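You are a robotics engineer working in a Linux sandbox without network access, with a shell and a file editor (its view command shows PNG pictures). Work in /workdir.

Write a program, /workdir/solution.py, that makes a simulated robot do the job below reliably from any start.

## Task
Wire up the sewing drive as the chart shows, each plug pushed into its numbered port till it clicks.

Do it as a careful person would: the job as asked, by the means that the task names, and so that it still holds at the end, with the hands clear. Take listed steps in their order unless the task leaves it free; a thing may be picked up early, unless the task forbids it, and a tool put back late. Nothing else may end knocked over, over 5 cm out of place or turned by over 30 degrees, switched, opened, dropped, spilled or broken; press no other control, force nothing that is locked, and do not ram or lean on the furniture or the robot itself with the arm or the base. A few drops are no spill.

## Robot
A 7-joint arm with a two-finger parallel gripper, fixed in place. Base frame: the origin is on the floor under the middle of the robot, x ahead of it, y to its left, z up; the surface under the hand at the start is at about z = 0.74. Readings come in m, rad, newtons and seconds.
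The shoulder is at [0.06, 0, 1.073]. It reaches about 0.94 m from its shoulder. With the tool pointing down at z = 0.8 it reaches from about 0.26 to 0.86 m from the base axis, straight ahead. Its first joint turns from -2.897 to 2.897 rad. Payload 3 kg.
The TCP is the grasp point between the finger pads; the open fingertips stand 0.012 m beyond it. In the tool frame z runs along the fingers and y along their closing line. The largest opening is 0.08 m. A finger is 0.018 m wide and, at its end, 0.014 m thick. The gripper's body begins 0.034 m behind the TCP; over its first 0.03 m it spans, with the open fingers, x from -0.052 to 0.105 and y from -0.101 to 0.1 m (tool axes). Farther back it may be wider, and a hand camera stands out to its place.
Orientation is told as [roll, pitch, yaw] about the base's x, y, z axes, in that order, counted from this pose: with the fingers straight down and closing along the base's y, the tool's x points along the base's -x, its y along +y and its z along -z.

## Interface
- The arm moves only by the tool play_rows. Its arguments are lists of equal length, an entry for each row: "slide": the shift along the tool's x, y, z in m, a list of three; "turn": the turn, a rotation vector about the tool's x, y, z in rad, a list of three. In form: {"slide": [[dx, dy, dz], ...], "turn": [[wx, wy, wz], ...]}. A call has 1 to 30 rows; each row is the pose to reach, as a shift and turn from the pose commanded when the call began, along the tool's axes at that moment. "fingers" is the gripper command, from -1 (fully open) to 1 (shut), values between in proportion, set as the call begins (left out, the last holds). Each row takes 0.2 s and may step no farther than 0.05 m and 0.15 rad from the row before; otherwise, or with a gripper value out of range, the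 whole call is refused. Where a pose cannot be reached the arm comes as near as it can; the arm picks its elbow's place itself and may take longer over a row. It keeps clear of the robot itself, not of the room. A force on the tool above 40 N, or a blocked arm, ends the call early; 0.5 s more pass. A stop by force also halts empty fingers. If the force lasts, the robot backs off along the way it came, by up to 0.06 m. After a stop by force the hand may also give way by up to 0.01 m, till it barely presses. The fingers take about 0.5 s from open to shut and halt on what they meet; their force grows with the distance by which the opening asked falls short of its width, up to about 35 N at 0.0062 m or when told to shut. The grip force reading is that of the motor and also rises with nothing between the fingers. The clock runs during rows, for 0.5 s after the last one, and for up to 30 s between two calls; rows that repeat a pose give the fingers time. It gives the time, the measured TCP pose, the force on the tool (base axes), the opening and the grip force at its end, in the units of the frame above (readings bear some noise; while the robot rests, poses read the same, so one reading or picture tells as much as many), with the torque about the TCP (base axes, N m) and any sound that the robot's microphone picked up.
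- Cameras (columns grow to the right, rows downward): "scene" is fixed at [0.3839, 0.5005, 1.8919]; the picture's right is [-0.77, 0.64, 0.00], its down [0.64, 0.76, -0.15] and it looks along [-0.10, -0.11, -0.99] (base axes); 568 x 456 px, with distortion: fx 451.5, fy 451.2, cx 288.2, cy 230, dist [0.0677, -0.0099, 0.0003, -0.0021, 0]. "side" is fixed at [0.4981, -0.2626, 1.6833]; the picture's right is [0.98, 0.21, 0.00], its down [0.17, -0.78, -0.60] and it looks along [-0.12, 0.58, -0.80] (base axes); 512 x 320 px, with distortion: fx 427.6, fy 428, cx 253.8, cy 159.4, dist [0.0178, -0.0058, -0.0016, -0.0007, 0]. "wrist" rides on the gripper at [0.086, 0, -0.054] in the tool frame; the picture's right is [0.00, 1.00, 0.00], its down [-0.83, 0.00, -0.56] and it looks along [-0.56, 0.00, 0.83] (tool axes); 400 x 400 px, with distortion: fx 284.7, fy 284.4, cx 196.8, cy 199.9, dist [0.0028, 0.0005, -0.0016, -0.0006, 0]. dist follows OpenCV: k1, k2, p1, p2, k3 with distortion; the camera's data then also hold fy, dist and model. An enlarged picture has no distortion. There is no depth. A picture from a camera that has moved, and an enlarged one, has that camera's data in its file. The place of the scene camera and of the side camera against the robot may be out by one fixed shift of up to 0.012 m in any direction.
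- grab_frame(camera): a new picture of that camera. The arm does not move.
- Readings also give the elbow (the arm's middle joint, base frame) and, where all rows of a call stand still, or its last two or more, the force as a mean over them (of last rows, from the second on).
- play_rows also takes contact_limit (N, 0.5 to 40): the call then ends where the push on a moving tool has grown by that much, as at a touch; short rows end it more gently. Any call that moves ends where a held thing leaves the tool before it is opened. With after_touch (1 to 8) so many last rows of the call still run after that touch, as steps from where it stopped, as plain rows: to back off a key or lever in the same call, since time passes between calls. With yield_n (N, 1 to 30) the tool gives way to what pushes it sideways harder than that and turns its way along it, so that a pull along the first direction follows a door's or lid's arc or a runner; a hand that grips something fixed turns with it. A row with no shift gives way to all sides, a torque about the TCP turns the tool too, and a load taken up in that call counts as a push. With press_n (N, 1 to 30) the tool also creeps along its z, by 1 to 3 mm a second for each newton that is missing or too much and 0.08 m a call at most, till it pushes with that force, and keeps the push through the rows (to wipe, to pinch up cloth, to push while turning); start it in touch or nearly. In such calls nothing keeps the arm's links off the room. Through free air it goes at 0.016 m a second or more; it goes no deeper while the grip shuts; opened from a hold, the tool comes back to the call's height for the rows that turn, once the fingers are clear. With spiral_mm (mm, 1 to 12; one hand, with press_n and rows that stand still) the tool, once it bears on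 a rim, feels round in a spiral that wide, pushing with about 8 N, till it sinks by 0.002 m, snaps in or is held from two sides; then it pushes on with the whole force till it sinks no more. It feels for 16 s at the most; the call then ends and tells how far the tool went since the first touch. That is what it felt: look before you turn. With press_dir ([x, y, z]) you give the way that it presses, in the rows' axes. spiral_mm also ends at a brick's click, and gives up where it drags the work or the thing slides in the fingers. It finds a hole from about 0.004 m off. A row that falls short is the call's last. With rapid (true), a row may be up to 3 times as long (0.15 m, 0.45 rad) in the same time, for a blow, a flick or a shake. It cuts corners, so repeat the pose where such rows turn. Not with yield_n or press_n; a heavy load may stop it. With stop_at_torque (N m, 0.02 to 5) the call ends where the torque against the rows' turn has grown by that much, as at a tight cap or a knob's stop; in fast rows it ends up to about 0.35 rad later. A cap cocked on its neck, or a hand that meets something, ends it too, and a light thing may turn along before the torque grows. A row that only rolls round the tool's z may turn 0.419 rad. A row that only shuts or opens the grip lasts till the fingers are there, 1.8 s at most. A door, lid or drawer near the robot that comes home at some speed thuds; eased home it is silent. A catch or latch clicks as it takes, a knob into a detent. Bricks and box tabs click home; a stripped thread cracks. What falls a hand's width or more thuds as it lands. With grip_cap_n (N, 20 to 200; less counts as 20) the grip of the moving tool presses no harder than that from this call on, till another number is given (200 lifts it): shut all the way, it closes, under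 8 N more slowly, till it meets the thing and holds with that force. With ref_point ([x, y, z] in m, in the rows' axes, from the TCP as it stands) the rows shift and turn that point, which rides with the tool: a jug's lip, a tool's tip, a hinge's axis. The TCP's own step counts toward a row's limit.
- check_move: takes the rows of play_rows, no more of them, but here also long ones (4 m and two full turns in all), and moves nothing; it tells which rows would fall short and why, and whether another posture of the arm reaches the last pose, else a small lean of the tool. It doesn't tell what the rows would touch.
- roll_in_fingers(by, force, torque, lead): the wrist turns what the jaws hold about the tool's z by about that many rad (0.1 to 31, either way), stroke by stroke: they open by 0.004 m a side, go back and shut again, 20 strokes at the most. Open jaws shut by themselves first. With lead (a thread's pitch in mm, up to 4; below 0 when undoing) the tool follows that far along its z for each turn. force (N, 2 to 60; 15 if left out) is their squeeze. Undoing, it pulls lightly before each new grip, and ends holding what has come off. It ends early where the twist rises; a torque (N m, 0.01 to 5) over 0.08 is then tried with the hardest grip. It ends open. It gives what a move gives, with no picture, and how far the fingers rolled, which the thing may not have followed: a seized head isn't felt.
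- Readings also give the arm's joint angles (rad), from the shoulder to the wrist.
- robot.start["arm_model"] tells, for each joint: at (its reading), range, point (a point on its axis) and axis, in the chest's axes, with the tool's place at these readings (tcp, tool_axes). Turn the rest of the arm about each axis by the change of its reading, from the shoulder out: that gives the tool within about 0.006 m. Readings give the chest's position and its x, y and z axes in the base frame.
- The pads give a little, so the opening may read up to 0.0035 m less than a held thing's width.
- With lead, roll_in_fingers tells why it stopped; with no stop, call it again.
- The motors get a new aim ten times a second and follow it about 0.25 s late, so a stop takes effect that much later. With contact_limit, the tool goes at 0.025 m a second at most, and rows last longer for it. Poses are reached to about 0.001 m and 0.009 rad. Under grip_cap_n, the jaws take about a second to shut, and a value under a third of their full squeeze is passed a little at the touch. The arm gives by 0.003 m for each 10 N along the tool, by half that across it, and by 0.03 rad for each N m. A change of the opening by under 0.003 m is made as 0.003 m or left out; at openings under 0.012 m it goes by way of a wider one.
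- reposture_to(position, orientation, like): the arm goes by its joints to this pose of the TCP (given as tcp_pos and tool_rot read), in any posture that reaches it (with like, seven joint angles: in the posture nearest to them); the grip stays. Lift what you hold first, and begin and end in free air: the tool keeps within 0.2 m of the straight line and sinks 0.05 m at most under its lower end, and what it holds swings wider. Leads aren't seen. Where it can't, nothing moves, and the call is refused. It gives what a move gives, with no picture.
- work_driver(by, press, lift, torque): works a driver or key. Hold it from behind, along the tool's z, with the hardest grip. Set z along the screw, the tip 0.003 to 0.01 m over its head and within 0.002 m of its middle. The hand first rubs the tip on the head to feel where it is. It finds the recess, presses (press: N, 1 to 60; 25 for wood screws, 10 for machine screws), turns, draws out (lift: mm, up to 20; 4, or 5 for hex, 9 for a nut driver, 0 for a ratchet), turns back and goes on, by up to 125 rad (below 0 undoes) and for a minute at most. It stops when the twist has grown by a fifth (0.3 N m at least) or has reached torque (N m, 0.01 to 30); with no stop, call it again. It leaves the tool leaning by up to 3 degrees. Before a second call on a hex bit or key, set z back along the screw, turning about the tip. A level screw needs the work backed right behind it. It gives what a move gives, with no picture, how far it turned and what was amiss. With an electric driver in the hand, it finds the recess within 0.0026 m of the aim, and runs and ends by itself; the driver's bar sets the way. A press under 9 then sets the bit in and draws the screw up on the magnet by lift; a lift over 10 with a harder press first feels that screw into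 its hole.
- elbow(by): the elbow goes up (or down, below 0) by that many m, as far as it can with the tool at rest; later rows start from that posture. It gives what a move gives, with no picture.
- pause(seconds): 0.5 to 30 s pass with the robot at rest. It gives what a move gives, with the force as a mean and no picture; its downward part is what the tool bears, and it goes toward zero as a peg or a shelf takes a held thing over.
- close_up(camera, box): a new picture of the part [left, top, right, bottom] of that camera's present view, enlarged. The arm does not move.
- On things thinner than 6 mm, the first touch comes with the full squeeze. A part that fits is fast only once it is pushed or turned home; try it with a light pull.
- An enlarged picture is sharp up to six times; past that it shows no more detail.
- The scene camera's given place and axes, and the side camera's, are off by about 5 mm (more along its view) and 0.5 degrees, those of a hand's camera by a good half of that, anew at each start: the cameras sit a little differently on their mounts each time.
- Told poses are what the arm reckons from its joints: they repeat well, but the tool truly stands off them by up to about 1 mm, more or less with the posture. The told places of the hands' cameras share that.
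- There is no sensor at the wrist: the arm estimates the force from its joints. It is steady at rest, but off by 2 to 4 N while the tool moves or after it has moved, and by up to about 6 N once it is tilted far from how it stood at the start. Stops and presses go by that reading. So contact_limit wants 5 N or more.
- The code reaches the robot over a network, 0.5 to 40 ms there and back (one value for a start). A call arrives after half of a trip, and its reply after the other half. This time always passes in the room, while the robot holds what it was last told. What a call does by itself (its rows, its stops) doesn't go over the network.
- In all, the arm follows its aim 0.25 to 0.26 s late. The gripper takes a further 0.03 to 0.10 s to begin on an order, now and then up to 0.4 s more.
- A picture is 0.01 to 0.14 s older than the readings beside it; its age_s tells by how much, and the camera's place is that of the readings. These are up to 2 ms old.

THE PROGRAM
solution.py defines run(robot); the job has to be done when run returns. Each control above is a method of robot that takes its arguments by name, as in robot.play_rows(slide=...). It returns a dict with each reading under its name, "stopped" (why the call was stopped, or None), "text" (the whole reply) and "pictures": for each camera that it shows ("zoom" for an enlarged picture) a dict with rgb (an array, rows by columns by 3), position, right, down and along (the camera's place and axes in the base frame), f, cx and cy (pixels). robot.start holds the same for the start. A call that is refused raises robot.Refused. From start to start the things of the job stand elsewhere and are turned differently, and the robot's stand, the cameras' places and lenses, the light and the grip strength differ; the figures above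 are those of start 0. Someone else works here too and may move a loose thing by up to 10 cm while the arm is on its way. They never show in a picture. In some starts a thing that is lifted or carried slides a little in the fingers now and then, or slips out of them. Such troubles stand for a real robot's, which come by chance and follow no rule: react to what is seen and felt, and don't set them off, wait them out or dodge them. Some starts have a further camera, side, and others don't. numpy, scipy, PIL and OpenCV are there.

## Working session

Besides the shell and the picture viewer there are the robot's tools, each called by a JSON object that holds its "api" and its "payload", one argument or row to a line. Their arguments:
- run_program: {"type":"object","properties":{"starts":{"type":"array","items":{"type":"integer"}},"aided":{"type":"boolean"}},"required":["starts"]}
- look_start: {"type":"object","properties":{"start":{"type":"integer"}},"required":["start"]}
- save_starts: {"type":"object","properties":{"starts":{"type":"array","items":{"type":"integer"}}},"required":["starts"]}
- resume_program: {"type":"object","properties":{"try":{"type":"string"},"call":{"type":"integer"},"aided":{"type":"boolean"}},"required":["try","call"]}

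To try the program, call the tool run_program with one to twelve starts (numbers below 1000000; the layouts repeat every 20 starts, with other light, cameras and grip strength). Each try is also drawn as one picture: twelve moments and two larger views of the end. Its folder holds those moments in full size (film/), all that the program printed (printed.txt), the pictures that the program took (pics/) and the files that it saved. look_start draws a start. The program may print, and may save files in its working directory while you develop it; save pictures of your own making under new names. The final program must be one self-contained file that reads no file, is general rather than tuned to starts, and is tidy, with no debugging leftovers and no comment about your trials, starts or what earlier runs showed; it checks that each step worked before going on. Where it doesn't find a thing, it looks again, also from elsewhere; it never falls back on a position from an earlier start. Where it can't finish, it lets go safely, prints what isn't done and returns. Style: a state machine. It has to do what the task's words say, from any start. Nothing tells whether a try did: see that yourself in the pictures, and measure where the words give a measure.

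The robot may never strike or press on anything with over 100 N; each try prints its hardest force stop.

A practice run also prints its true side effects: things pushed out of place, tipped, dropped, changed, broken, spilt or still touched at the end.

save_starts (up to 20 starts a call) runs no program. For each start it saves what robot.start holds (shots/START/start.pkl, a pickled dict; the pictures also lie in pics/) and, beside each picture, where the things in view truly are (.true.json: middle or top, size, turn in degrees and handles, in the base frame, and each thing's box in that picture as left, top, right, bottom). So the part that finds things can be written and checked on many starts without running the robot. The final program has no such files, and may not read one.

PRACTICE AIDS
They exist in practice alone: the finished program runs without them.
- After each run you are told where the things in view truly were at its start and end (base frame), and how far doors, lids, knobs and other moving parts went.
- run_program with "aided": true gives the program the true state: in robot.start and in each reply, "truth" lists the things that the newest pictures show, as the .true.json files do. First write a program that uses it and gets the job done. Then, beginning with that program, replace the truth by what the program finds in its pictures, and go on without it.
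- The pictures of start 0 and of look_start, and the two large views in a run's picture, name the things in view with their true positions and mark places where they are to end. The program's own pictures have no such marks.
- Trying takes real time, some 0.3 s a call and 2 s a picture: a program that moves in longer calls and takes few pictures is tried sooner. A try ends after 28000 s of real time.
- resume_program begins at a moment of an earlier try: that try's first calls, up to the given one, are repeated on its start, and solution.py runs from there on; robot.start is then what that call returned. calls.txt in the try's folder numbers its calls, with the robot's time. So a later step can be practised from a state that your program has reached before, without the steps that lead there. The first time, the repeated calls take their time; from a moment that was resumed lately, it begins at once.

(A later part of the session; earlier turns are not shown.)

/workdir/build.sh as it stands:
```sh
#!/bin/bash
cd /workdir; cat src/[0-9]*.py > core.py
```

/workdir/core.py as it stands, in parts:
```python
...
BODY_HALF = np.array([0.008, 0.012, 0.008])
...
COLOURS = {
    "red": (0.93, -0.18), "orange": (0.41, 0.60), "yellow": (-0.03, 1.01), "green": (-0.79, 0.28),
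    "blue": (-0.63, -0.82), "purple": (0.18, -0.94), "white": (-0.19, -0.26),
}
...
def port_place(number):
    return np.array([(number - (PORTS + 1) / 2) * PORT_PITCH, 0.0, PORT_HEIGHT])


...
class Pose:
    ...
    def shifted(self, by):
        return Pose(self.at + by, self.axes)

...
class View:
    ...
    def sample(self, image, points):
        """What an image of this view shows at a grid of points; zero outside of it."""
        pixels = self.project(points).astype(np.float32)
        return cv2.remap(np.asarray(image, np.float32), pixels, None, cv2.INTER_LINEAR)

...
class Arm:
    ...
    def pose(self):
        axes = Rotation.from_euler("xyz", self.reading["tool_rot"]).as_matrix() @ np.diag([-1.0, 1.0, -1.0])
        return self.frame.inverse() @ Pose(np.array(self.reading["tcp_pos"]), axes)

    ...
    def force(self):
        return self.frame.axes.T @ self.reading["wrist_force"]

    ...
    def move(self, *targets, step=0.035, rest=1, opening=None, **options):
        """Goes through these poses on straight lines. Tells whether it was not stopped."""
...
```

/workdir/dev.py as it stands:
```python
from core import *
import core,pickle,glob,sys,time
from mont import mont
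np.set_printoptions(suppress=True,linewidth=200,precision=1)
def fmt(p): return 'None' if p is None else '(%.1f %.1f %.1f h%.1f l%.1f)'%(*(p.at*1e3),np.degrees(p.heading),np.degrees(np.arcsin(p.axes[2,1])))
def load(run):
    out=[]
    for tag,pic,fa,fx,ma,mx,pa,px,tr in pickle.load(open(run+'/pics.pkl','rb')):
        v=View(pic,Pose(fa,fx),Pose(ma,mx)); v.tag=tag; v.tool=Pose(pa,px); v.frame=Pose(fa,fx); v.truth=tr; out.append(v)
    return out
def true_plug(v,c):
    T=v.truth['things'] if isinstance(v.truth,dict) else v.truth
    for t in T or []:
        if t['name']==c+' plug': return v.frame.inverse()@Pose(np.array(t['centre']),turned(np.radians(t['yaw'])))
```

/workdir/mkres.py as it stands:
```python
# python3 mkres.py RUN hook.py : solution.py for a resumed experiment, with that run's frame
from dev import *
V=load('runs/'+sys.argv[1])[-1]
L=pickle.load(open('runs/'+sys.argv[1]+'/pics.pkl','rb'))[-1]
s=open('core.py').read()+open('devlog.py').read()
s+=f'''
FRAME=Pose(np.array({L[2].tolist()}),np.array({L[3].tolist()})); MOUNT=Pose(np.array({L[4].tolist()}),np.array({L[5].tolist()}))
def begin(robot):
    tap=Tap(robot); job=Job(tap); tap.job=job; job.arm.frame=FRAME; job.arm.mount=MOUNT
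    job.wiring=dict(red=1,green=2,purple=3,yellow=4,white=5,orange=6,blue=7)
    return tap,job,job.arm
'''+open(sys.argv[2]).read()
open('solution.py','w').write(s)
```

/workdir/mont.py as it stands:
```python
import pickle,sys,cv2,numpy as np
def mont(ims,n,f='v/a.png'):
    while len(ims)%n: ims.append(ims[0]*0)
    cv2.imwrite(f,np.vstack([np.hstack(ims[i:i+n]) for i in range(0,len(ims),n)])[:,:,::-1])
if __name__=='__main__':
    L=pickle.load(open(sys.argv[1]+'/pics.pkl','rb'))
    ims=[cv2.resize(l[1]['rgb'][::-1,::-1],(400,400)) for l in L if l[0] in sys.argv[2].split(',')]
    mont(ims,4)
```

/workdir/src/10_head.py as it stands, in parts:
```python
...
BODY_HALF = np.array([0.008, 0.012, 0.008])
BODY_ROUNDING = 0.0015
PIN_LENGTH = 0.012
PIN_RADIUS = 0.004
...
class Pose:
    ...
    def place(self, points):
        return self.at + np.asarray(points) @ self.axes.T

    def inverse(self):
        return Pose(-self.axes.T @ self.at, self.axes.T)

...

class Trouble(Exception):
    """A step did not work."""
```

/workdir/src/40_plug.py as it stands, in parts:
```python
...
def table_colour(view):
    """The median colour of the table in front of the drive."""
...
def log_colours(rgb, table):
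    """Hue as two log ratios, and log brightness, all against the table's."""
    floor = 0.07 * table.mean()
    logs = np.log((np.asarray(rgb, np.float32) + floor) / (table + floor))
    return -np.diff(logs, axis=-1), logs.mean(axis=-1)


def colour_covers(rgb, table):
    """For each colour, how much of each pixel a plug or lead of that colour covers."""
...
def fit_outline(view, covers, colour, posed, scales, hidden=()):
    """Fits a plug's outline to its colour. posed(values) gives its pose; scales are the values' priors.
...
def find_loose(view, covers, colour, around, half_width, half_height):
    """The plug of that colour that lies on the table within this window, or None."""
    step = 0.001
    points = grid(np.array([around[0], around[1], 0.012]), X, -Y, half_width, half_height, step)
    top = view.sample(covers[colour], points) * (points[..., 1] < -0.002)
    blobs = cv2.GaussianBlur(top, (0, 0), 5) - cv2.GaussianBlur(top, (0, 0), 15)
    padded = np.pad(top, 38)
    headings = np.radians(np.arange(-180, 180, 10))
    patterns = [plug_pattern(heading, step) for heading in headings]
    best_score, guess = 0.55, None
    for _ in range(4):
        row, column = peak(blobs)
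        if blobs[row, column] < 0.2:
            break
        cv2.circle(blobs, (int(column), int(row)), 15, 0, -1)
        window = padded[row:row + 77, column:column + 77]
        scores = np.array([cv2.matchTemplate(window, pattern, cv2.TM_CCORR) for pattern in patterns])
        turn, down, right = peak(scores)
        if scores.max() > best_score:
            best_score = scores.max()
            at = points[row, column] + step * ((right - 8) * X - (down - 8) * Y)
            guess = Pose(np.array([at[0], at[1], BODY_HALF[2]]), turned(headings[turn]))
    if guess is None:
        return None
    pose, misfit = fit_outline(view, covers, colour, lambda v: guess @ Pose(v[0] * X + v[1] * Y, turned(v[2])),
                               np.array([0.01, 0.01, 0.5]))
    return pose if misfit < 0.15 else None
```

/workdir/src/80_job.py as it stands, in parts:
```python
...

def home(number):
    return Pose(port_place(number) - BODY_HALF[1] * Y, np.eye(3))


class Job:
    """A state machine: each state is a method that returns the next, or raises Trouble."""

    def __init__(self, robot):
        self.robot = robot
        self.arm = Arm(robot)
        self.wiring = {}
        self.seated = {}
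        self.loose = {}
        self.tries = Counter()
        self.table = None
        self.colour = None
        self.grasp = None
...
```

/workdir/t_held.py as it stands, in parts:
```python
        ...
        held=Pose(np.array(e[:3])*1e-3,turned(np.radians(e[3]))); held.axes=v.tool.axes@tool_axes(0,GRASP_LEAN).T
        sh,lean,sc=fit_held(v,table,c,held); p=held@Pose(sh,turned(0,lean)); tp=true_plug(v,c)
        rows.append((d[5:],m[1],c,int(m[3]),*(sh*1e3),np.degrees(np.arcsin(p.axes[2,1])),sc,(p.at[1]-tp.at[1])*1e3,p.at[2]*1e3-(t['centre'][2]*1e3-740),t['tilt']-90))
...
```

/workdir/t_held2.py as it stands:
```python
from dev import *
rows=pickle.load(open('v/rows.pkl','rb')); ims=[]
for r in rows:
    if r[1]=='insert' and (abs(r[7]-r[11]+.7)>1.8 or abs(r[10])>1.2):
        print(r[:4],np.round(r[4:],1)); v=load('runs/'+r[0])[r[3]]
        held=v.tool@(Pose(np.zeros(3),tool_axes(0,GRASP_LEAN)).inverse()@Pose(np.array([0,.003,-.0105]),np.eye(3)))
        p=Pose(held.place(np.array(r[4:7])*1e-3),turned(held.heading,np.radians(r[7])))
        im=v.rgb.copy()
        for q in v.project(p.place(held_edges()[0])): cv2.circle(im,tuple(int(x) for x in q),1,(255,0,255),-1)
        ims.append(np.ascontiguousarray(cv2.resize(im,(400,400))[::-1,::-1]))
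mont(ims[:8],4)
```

View /workdir/v/a.png

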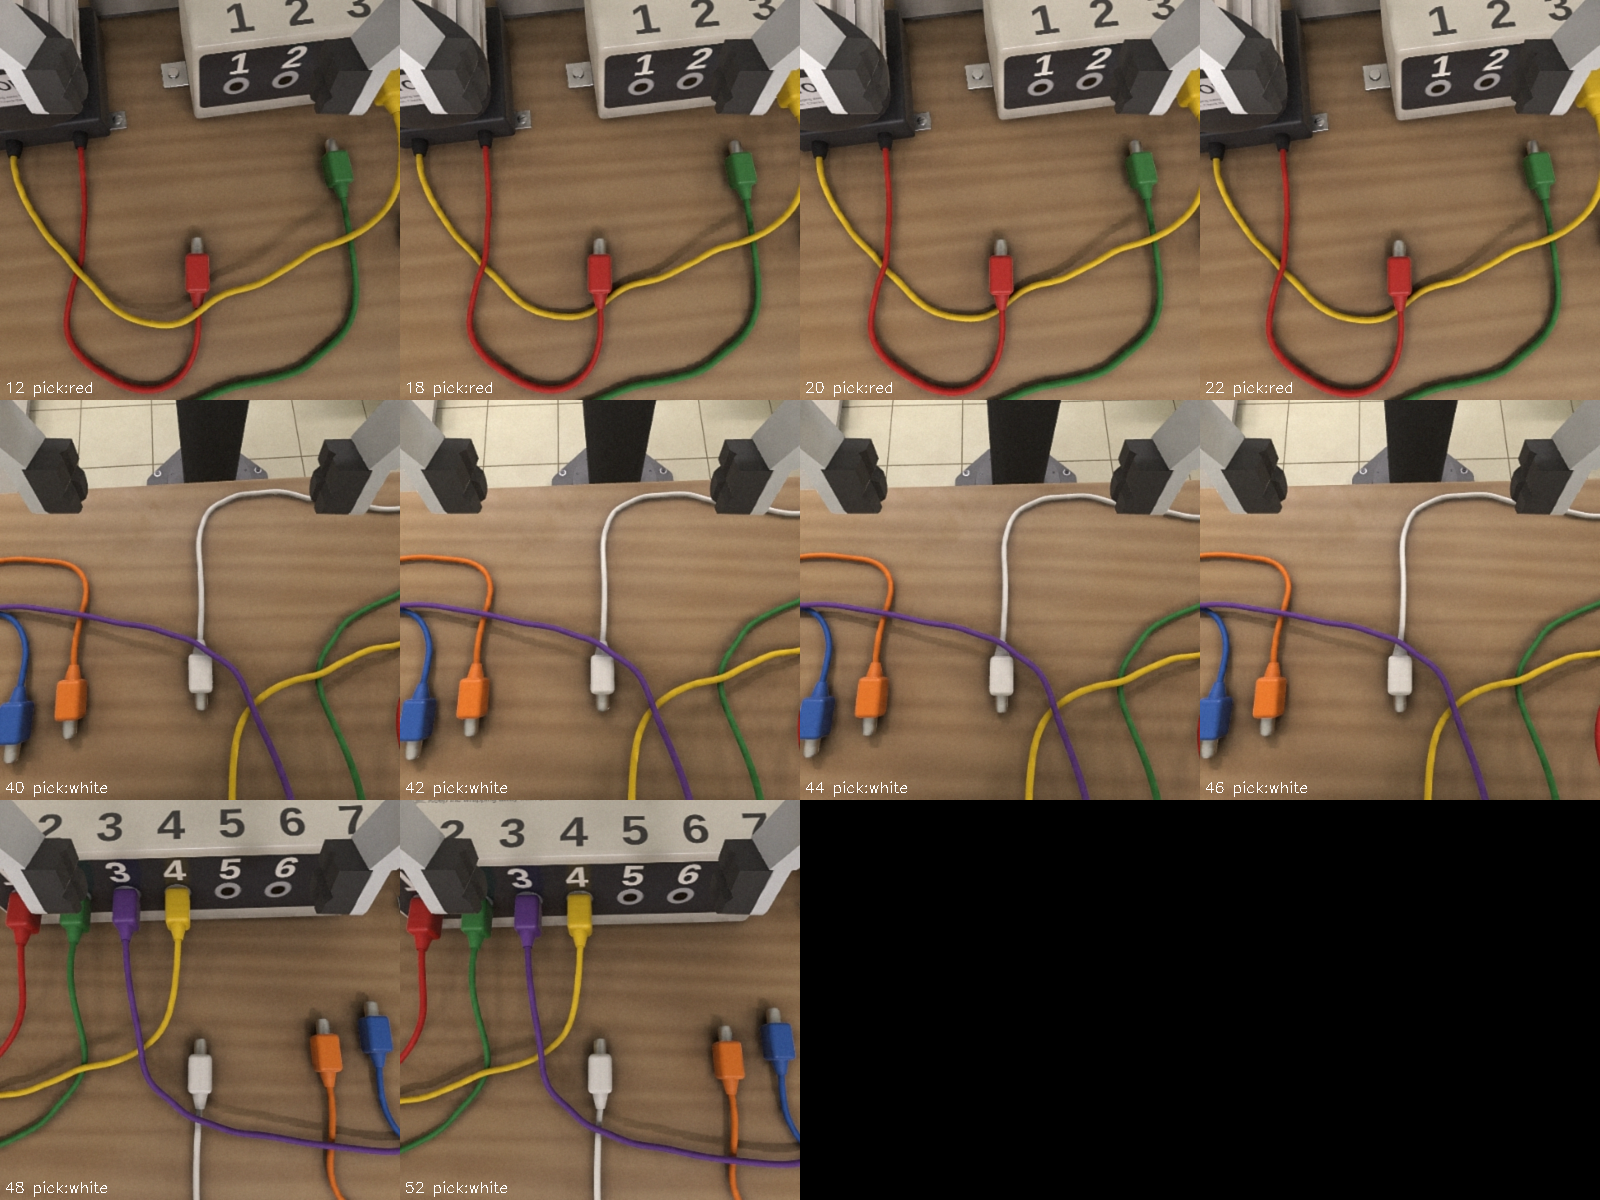

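```bash
cd /workdir && python3 - <<'E'
from dev import *
# unexpected moves of plugs between surveys
for d in sorted(glob.glob('runs/00[89]*')):
    V=[v for v in load(d) if v.tag.startswith('survey')]; out=[]
    for a,b in zip(V,V[1:]):
        for c in COLOURS:
            p,q=true_plug(a,c),true_plug(b,c)
            if p and q and q.at[2]<.03 and np.linalg.norm(p.at-q.at)>.005: out.append(f'{c}({b.tag[7:]}) {fmt(p)}->{fmt(q)}')
    print(d[5:],*out,sep='\n   ')
E
cat > h_sp.py <<'E'
def run(robot):
    tap,job,a=begin(robot); p=a.pose
    def st(t): print(t,np.round(a.pose.at*1e3,1),a.force.round(1),a.opening,a.clicked,a.reading['t'],a.reading['stopped'])
    a.move(p.shifted(.021*Y),step=.001,rest=2,contact_limit=20); st('push')
    if not a.clicked:
        a.move(a.pose,rest=5,press_n=28,spiral_mm=4,press_dir=(a.pose.axes.T@Y).tolist()); st('spiral'); print(a.reading['text'][:330])
E
python3 mkres.py 009_start9 h_sp.py
```

```text
008_start18
008_start8
   red(yellow) (-132.2 -63.8 9.2 h-6.0 l0.0)->(-125.1 -45.4 9.2 h6.0 l0.0)
009_start1
   green(green) (-52.6 -98.7 9.5 h-5.1 l0.0)->(-49.0 -90.9 9.5 h-4.1 l0.0)
   blue(blue) (124.2 -89.2 9.5 h-0.1 l0.0)->(137.0 -80.7 9.5 h-13.1 l0.0)
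009_start2
009_start3
009_start4
009_start5
   red(yellow) (-123.5 -75.8 8.0 h-5.9 l0.0)->(-117.8 -61.6 8.0 h4.1 l0.0)
009_start6
009_start7
   red(red) (-147.7 -113.3 8.8 h3.1 l0.0)->(-150.6 -107.7 8.8 h6.1 l0.0)
009_start9
   red(yellow) (-153.6 -94.3 7.6 h1.4 l0.0)->(-154.8 -112.7 7.6 h-7.6 l0.0)
   red(yellow) (-154.8 -112.7 7.6 h-7.6 l0.0)->(-152.0 -108.4 7.6 h-4.6 l0.0)
```

{"api": "resume_program", "payload": {
  "try": "009_start9",
  "call": 109
}}

```text
start 9: the program ran to its end; ended at 163 s after 2 calls; force stops 0; side effects: sd yellow plug is still touched; picture: runs/011_start9/film.png
truly, at the start (base frame, m): red lead middle [0.322, 0.546, 0.744]; red plug middle [0.377, 0.527, 0.748], turned -44.0 degrees; yellow lead middle [0.287, 0.522, 0.744]; yellow plug middle [0.389, 0.472, 0.748], turned -50.0 degrees; green lead middle [0.263, 0.516, 0.743]; green plug middle [0.417, 0.447, 0.748], turned -43.0 degrees; white lead middle [0.248, 0.516, 0.743]; white plug middle [0.51, 0.435, 0.748], turned -41.0 degrees; blue lead middle [0.615, 0.262, 0.744]; blue plug middle [0.599, 0.332, 0.748], turned -39.0 degrees; orange lead middle [0.607, 0.218, 0.743]; orange plug middle [0.55, 0.369, 0.748], turned -47.0 degrees; purple lead middle [0.609, 0.175, 0.743]; purple plug middle [0.529, 0.398, 0.748], turned -40.0 degrees
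truly, at the end (base frame, m): red lead middle [0.326, 0.542, 0.744]; red plug middle [0.379, 0.527, 0.748], turned -36.0 degrees; yellow lead middle [0.389, 0.507, 0.757]; yellow plug middle [0.544, 0.473, 0.78], turned -44.0 degrees; green lead middle [0.315, 0.531, 0.75]; green plug middle [0.494, 0.523, 0.78], turned -45.0 degrees; white lead middle [0.28, 0.524, 0.747]; white plug middle [0.568, 0.449, 0.78], turned -46.0 degrees; blue lead middle [0.615, 0.262, 0.744]; blue plug middle [0.599, 0.332, 0.748], turned -39.0 degrees; orange lead middle [0.608, 0.218, 0.743]; orange plug middle [0.55, 0.369, 0.748], turned -47.0 degrees; purple lead middle [0.597, 0.251, 0.75]; purple plug middle [0.519, 0.498, 0.78], turned -45.0 degrees; wiring chart middle [0.678, 0.649, 0.873], turned -46.0 degrees
push [  0.6 -19.9  49. ] [ 1.1 -0.1  0.7] 0.0152 False 153.9 stopped in row 19: the force on the tool changed by as much as was asked; the commanded pose now lies on the row's line, as far along as the tool got
spiral [  0.7 -13.9  50.3] [ 1.9 -1.8  1.4] 0.0152 True 163.1 stopped in row 6: it sank and bears again, or is held from two sides; the commanded pose is now the measured one
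t: 163.1
tcp_pos: [0.5425, 0.4736, 0.7907]
tool_rot: [-0.009, -0.134, 0.798]
wrist_force: [0.0, -2.6, 1.4]
mean force: [-5.53, -7.51, 1.22]
torque: [0.02, 0.29, -0.03]
width: 0.0152
grip_force: 31.8
joint angles: [0.834, 0.738, -0.059, 1.794, 0.068, 0.478, -0.061]
elbow: [0.2471, 0.1989, 1.2509]
joints allow a turn about the too
```

```bash
cd /workdir && python3 - <<'E'
s=open('src/40_plug.py').read()
s=s.replace("headings = np.radians(np.arange(-180, 180, 10))","headings = np.radians(np.arange(-100, 101, 10))")
s=s.rstrip()+'''


def home(number):
    return Pose(port_place(number) - BODY_HALF[1] * Y, np.eye(3))


def gap_at_port(view, covers, colour, number):
    """How far the plug of that colour stands out of this port; None if it is not in it."""
    fits = [fit_outline(view, covers, colour, lambda v: home(number).shifted(v[0] * X + (v[1] - gap) * Y),
                        np.array([0.002, 0.01])) for gap in (0.0, 0.004, 0.008)]
    pose, misfit = min(fits, key=lambda fit: fit[1])
    return home(number).at[1] - pose.at[1], misfit, pose.at[0]-home(number).at[0]


'''
open('src/40_plug.py','w').write(s)
s=open('src/80_job.py').read()
s=s.replace('''def home(number):
    return Pose(port_place(number) - BODY_HALF[1] * Y, np.eye(3))


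''','')
open('src/80_job.py','w').write(s)
E
./build.sh; cat > t_gap.py <<'E'
from dev import *
W=dict(red=1,green=2,purple=3,yellow=4,white=5,orange=6,blue=7)
for d in sorted(sum([glob.glob('runs/'+p+'*') for p in sys.argv[1].split(',')],[])):
    V=load(d); table=table_colour([v for v in V if v.tag.startswith('survey')][0])
    I=[v for v in V if v.tag.startswith('inspect')]; s=''
    for c,n in W.items():
        v=I[0 if n<=4 else 1]; g,m,x=gap_at_port(v,colour_covers(v.rgb,table),c,n)
        s+=f' {c[0]} {g*1e3:4.1f}/{m:.2f}'
    print(d[5:16],s)
E
python3 t_gap.py 008,009
```

```text
008_start18  r  1.4/0.19 g  1.3/0.10 p  1.1/0.06 y  1.6/0.12 w  1.6/0.15 o  1.4/0.17 b  0.1/0.11
008_start8  r  0.7/0.19 g  0.6/0.11 p  0.3/0.06 y  0.7/0.15 w  2.1/0.16 o  0.5/0.14 b  0.2/0.16
009_start1  r  1.1/0.18 g  0.5/0.15 p  0.3/0.03 y  1.8/0.16 w  3.5/0.18 o  1.6/0.21 b  0.9/0.15
009_start2  r  1.0/0.18 g  0.8/0.10 p  0.8/0.03 y  1.1/0.18 w  1.9/0.21 o  0.7/0.11 b  0.7/0.13
009_start3  r  2.1/0.19 g  2.0/0.16 p  1.6/0.05 y  2.2/0.19 w  3.1/0.20 o  1.0/0.17 b  1.0/0.14
009_start4  r  0.5/0.18 g  0.2/0.11 p  0.1/0.05 y  0.7/0.17 w  2.2/0.06 o  0.9/0.14 b  0.1/0.18
009_start5  r  0.7/0.18 g  0.5/0.12 p  0.1/0.04 y  0.9/0.15 w  2.3/0.26 o  0.5/0.13 b  0.8/0.11
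009_start6  r  1.0/0.20 g  0.6/0.11 p  0.3/0.02 y  0.4/0.19 w  2.9/0.11 o  1.2/0.13 b  0.6/0.17
009_start7  r  0.6/0.18 g  0.7/0.11 p  0.2/0.03 y  0.8/0.16 w  1.7/0.14 o  0.7/0.16 b  0.3/0.13
009_start9  r  1.4/0.18 g  0.8/0.09 p  0.5/0.07 y  0.9/0.17 w  1.4/0.10 o  1.0/0.16 b  0.3/0.12
```

```bash
cd /workdir && python3 - <<'E'
s=open('src/40_plug.py').read()
s=s[:s.index('def home(number)')]
open('src/40_plug.py','w').write(s)
s=open('src/10_head.py').read()
s=s.replace('''class Trouble''','''def home(number):
    """The pose of a plug that is seated in this port."""
    return Pose(port_place(number) - BODY_HALF[1] * Y, np.eye(3))


class Trouble''').replace("BODY_ROUNDING = 0.0015","BODY_ROUNDING = 0.002")
open('src/10_head.py','w').write(s)
E
cat > src/45_held.py <<'E'
def body_edges(sight):
    """Points on the body's outline when it is seen from behind and above, and the ways outward from them."""
    up = np.array([0.0, -sight[2], sight[1]]) / np.linalg.norm(sight[1:])
    core = BODY_HALF - BODY_ROUNDING
    front = core * (0, 1, 1)
    edges = [(front + x * X, up) for x in np.linspace(-0.005, 0.005, 10)]
    for side in (-X, X):
        edges += [(x * side - front, -up) for x in np.linspace(0.004, 0.006, 3)]
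        edges += [(core[0] * side - front, np.sin(a) * side - np.cos(a) * up) for a in np.radians((20, 35, 50, 65))]
        edges += [(core[0] * side - core[1] * Y + z * Z, side) for z in np.linspace(-0.005, 0.005, 5)]
    points, outward = np.array(edges).transpose(1, 0, 2)
    return points + BODY_ROUNDING * outward, outward


def fit_edges(view, table, colour, expected, stages):
    """The shift and lean, from the expected pose, at which the plug's colour ends most sharply at its outline.

    Each stage of the search gives the edges' width, then the span and the count of trials for x, y, z and
    lean. Also gives how plainly the outline shows, from 0 to 1.
    """
    hue, shade = log_colours(view.rgb, table)
    if colour != "white":
        tint = np.subtract(COLOURS[colour], COLOURS["white"])
        shade = hue @ tint / (tint @ tint)
    sight = -expected.inverse().place(view.camera.at)
    points, outward = body_edges(sight)
    best = np.zeros(4)
    for width, spans, counts in stages:
        image = cv2.GaussianBlur(np.float32(shade), (0, 0), 0.5 * width * view.focal[0] / np.linalg.norm(sight))
        ranges = [np.linspace(-span, span, count) for span, count in zip(spans, counts)]
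        trials = best + np.array(list(itertools.product(*ranges)))
        leans = Rotation.from_rotvec(np.outer(-trials[:, 3], X)).as_matrix()
        inside, outside = (view.sample(image, expected.place(trials[:, None, :3] + (points + way * outward) @ leans))
                           for way in (-width, width))
        scores = np.tanh((inside - outside) / 0.5).mean(axis=1)
        best = trials[np.argmax(scores - 0.02 * np.linalg.norm(trials / (0.004, 0.004, 0.008, 0.4), axis=1))]
    return best[:3], best[3], scores.max()


IN_THE_FINGERS = ((0.0008, (0.0016, 0.006, 0.012, 0.7), (5, 5, 41, 29)),
                  (0.0004, (0.0006, 0.003, 0.0018, 0.08), (5, 9, 19, 11)),
                  (0.0003, (0.0002, 0.0012, 0.0006, 0.03), (5, 9, 13, 9)))
IN_THE_PORT = ((0.001, (0.002, 0.012, 0, 0), (5, 49, 1, 1)),
               (0.0007, (0.001, 0.001, 0, 0), (9, 21, 1, 1)))


E
./build.sh; sed -i 's/fit_held(v,table,c,held)/fit_edges(v,table,c,held,IN_THE_FINGERS)/' t_held.py; sed -i 's/held_edges()\[0\]/body_edges(np.array([0,.9,-.42]))[0]/' t_held2.py
sed -i 's/g,m,x=gap_at_port(v,colour_covers(v.rgb,table),c,n)/sh,_,m=fit_edges(v,table,c,home(n),IN_THE_PORT); g=-sh[1]/' t_gap.py; python3 t_gap.py 008,009; time python3 t_held.py 008,009; python3 t_held2.py
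```

```text
008_start18  r  1.5/0.56 g  1.4/0.63 p  1.4/0.70 y  1.1/0.49 w  0.8/0.63 o  0.8/0.50 b  0.5/0.65
008_start8  r  0.9/0.59 g  0.8/0.70 p  0.6/0.75 y  0.7/0.56 w  1.2/0.78 o  0.3/0.60 b  0.7/0.71
009_start1  r  1.1/0.53 g  0.5/0.61 p  0.7/0.69 y  1.4/0.48 w  1.9/0.66 o  1.3/0.48 b  1.3/0.66
009_start2  r  1.2/0.57 g  0.9/0.66 p  1.1/0.74 y  1.0/0.53 w  1.4/0.73 o  0.6/0.58 b  1.1/0.70
009_start3  r  2.1/0.57 g  2.1/0.65 p  1.9/0.71 y  2.2/0.51 w  1.6/0.73 o  0.8/0.54 b  1.4/0.68
009_start4  r  0.5/0.59 g  0.3/0.65 p  0.4/0.72 y  0.4/0.51 w  1.8/0.75 o  0.6/0.55 b  0.8/0.69
009_start5  r  0.7/0.58 g  0.6/0.63 p  0.3/0.71 y  0.6/0.50 w  1.1/0.67 o  0.2/0.53 b  1.4/0.68
009_start6  r  1.0/0.57 g  0.7/0.68 p  0.5/0.74 y  0.2/0.53 w  1.9/0.81 o  0.9/0.52 b  1.0/0.68
009_start7  r  0.6/0.57 g  0.7/0.63 p  0.6/0.69 y  0.6/0.49 w  0.9/0.63 o  0.3/0.51 b  0.8/0.66
009_start9  r  1.4/0.57 g  0.8/0.64 p  0.8/0.72 y  0.6/0.52 w  0.6/0.72 o  0.7/0.55 b  0.8/0.68
insert red 12 x,dy,dz,dtilt med [-0.2  1.9 -0.6  1.4] sd [0.4 0.8 0.6 0.7] score 0.72 0.78
insert orange 10 x,dy,dz,dtilt med [-0.3  1.9 -0.6  1.7] sd [0.6 0.6 0.4 1. ] score 0.74 0.78
insert yellow 11 x,dy,dz,dtilt med [-0.3  2.1 -1.   1.8] sd [0.7 0.6 0.5 0.8] score 0.74 0.79
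insert green 13 x,dy,dz,dtilt med [-0.1  1.7 -0.6  1.5] sd [0.5 0.7 0.6 8.9] score 0.59 0.78
insert blue 15 x,dy,dz,dtilt med [ 0.   1.9 -0.6  0.8] sd [0.7 0.8 0.3 0.6] score 0.78 0.83
insert purple 12 x,dy,dz,dtilt med [-0.   1.6 -0.7  1.2] sd [0.6 0.7 0.3 0.8] score 0.78 0.81
insert white 10 x,dy,dz,dtilt med [-0.1  0.2  0.5 -0.9] sd [0.5 0.6 0.5 0.7] score 0.6 0.66
('008_start18', 'insert', 'green', 10) [-0.5  2.6 -0.6  2.9  0.8  2.  -0.6  1. ]
('008_start18', 'insert', 'yellow', 32) [-0.2  3.3 -0.2  1.1  0.8  2.1 -1.2  0. ]
('008_start18', 'insert', 'red', 38) [-0.2  2.8 -0.7  3.   0.8  2.8 -1.   1. ]
('008_start18', 'insert', 'orange', 44) [-0.8  2.8 -0.5  3.6  0.7  2.4 -1.1  1. ]
('008_start8', 'insert', 'yellow', 28) [-0.3  1.3 -0.4  1.6  0.8  1.6 -0.5  0. ]
('009_start1', 'insert', 'green', 10) [ 0.3  5.7 -8.1  0.8  0.6  2.4  1.  33. ]
('009_start1', 'insert', 'purple', 22) [-0.3  2.1 -0.3  2.8  0.8  1.7 -0.4  1. ]
('009_start1', 'insert', 'yellow', 28) [-0.2  2.8 -1.1  7.8  0.8  2.1 -1.6  4. ]
('009_start1', 'insert', 'red', 34) [-0.3  2.1 -0.6  4.4  0.8  2.  -0.4  3. ]
('009_start1', 'insert', 'orange', 46) [-0.3  2.4 -0.2  2.9  0.8  1.4 -0.2  1. ]
('009_start1', 'insert', 'blue', 56) [ 0.1  2.7  0.1  0.7  0.8  0.9 -0.9 -1. ]
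('009_start2', 'insert', 'green', 10) [ 0.1  3.3 -0.3  1.5  0.8  2.4 -0.7  0. ]
('009_start2', 'insert', 'purple', 16) [ 0.2  2.1 -1.1  1.4  0.8  2.2 -1.1  0. ]
('009_start2', 'insert', 'yellow', 28) [ 0.4  1.6 -0.4  1.4  0.7  2.3 -1.1  0. ]
('009_start2', 'insert', 'red', 34) [ 0.5  2.6 -0.9  2.4  0.8  2.7 -1.4  1. ]
('009_start2', 'insert', 'blue', 46) [ 0.3  3.2 -0.8  2.8  0.8  2.5 -0.7  1. ]
('009_start3', 'insert', 'green', 32) [-0.5  1.2 -0.9  3.4  0.8  2.4 -0.5  1. ]
('009_start3', 'insert', 'purple', 38) [-0.4  2.3 -0.6  1.3  0.8  1.2 -0.6  0. ]
('009_start4', 'insert', 'green', 10) [ 0.4  1.3 -0.5  1.3  0.8  0.8 -0.5  0. ]
('009_start4', 'insert', 'purple', 16) [ 0.6  1.3 -0.6  1.2  0.9  1.3 -0.9  0. ]
('009_start4', 'insert', 'yellow', 32) [ 0.8  2.3 -1.   1.8  0.8  1.6 -1.2  0. ]
('009_start4', 'insert', 'red', 38) [ 0.5  1.  -0.7  2.5  0.8  1.8  0.   1. ]
('009_start4', 'insert', 'orange', 44) [ 0.7  1.2 -0.1  2.1  0.8  2.  -0.2  0. ]
('009_start4', 'insert', 'blue', 56) [ 0.5  0.7  0.   0.3  0.8  0.9 -0.8 -1. ]
('009_start5', 'insert', 'yellow', 16) [-0.4  2.8 -0.9  4.4  0.8  2.8 -1.   2. ]
('009_start5', 'insert', 'red', 22) [ 0.   2.3 -0.7  4.1  0.8  2.3 -1.   2. ]
('009_start5', 'insert', 'green', 28) [-0.1  1.6 -0.9  3.5  0.8  2.1 -0.8  1. ]
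('009_start5', 'insert', 'purple', 40) [ 0.1  1.8 -1.   1.3  0.8  1.9 -0.6  0. ]
('009_start5', 'insert', 'orange', 50) [ 0.2  2.4 -0.7  2.9  0.8  2.7 -0.9  0. ]
('009_start6', 'insert', 'green', 10) [ 0.7  2.  -0.5  6.7  0.8  1.2 -0.8  5. ]
('009_start6', 'insert', 'purple', 28) [ 1.1  2.1  0.1  5.3  0.8  1.4 -1.   3. ]
('009_start6', 'insert', 'yellow', 40) [ 0.9  1.8  0.   2.8  0.8  0.9 -0.2  1. ]
('009_start7', 'insert', 'green', 10) [-0.4  1.6 -0.2  2.9  0.8  1.5 -1.2  1. ]
('009_start7', 'insert', 'purple', 22) [-0.4  2.1 -0.7  1.6  0.8  2.3 -1.3  0. ]
('009_start7', 'insert', 'red', 38) [-0.5  2.1 -2.4  4.9  0.8  2.  -1.3  3. ]
('009_start7', 'insert', 'orange', 50) [-0.3  1.3 -0.7  1.6  0.7  1.8 -1.3  0. ]
('009_start9', 'insert', 'green', 10) [-0.4  1.5 -0.8  5.9  0.8  2.6 -1.   4. ]
('009_start9', 'insert', 'yellow', 34) [-1.   1.6 -1.   7.2  0.8  2.5 -1.3  5. ]
('009_start9', 'insert', 'yellow', 40) [-1.5  1.9 -0.8  3.   0.8  2.2 -0.4  1. ]
('009_start9', 'insert', 'red', 46) [-0.9  2.  -0.5  3.8  0.7  3.1 -1.6  2. ]
('009_start9', 'insert', 'orange', 52) [-1.3  0.9 -0.1  2.1  0.8  2.7 -0.6  0. ]
real	0m25.539s
user	0m21.364s
sys	0m3.355s
```

```bash
cd /workdir && python3 - <<'E'
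s=open('src/45_held.py').read()
s=s.replace('''    hue, shade = log_colours(view.rgb, table)
    if colour != "white":
        tint = np.subtract(COLOURS[colour], COLOURS["white"])
        shade = hue @ tint / (tint @ tint)
    sight = -expected.inverse().place(view.camera.at)
    points, outward = body_edges(sight)
''','''    sight = -expected.inverse().place(view.camera.at)
    points, outward = body_edges(sight)
    hue, shade = log_colours(view.rgb, table)
    if colour != "white":
        tint = np.subtract(COLOURS[colour], COLOURS["white"])
        shade = hue @ tint / (tint @ tint)
        points = points - GLOSSY_RIM * outward
''')
open('src/45_held.py','w').write(s)
s=open('src/10_head.py').read()
s=s.replace("PIN_LENGTH =","GLOSSY_RIM = 0.00013\nPIN_LENGTH =")
open('src/10_head.py','w').write(s)
E
./build.sh; python3 t_held.py 008,009; python3 t_held2.py | head
```

```text
insert red 12 x,dy,dz,dtilt med [-0.2  0.9 -0.2  1.3] sd [0.4 0.6 0.5 0.6] score 0.72 0.78
insert orange 10 x,dy,dz,dtilt med [-0.2  1.1 -0.2  1.9] sd [0.6 0.4 0.4 0.7] score 0.74 0.79
insert yellow 11 x,dy,dz,dtilt med [-0.3  1.1 -0.6  1.6] sd [0.7 0.7 0.4 0.8] score 0.74 0.79
insert green 13 x,dy,dz,dtilt med [-0.1  0.6 -0.   1.5] sd [0.5 0.6 0.6 9.1] score 0.59 0.79
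insert blue 15 x,dy,dz,dtilt med [ 0.   0.6 -0.2  0.9] sd [0.7 0.8 0.4 0.6] score 0.79 0.83
insert purple 12 x,dy,dz,dtilt med [-0.   0.4 -0.2  0.9] sd [0.6 0.6 0.3 0.7] score 0.79 0.81
insert white 10 x,dy,dz,dtilt med [-0.1  0.2  0.5 -0.9] sd [0.5 0.6 0.5 0.7] score 0.6 0.66
('008_start18', 'insert', 'green', 10) [-0.6  1.3  0.   2.4  0.8  0.8 -0.   1. ]
('008_start18', 'insert', 'yellow', 32) [-0.2  2.1  0.4  1.3  0.8  0.9 -0.6  0. ]
('008_start18', 'insert', 'red', 38) [-0.2  1.2  0.1  2.3  0.8  1.2 -0.2  1. ]
('008_start18', 'insert', 'orange', 44) [-0.8  1.5  0.2  2.9  0.7  1.1 -0.4  1. ]
('008_start8', 'insert', 'yellow', 28) [-0.3  1.2 -0.4  2.6  0.8  1.5 -0.5  0. ]
('009_start1', 'insert', 'green', 10) [ 0.4  4.2 -7.3  0.3  0.6  0.9  1.8 33. ]
('009_start1', 'insert', 'purple', 22) [-0.3  1.   0.2  2.8  0.8  0.7  0.1  1. ]
('009_start1', 'insert', 'yellow', 28) [-0.2  1.8 -0.6  7.4  0.8  1.1 -1.1  4. ]
('009_start1', 'insert', 'red', 34) [-0.3  0.7  0.   4.1  0.8  0.7  0.2  3. ]
('009_start1', 'insert', 'orange', 46) [-0.2  1.5  0.2  3.   0.8  0.5  0.2  1. ]
```

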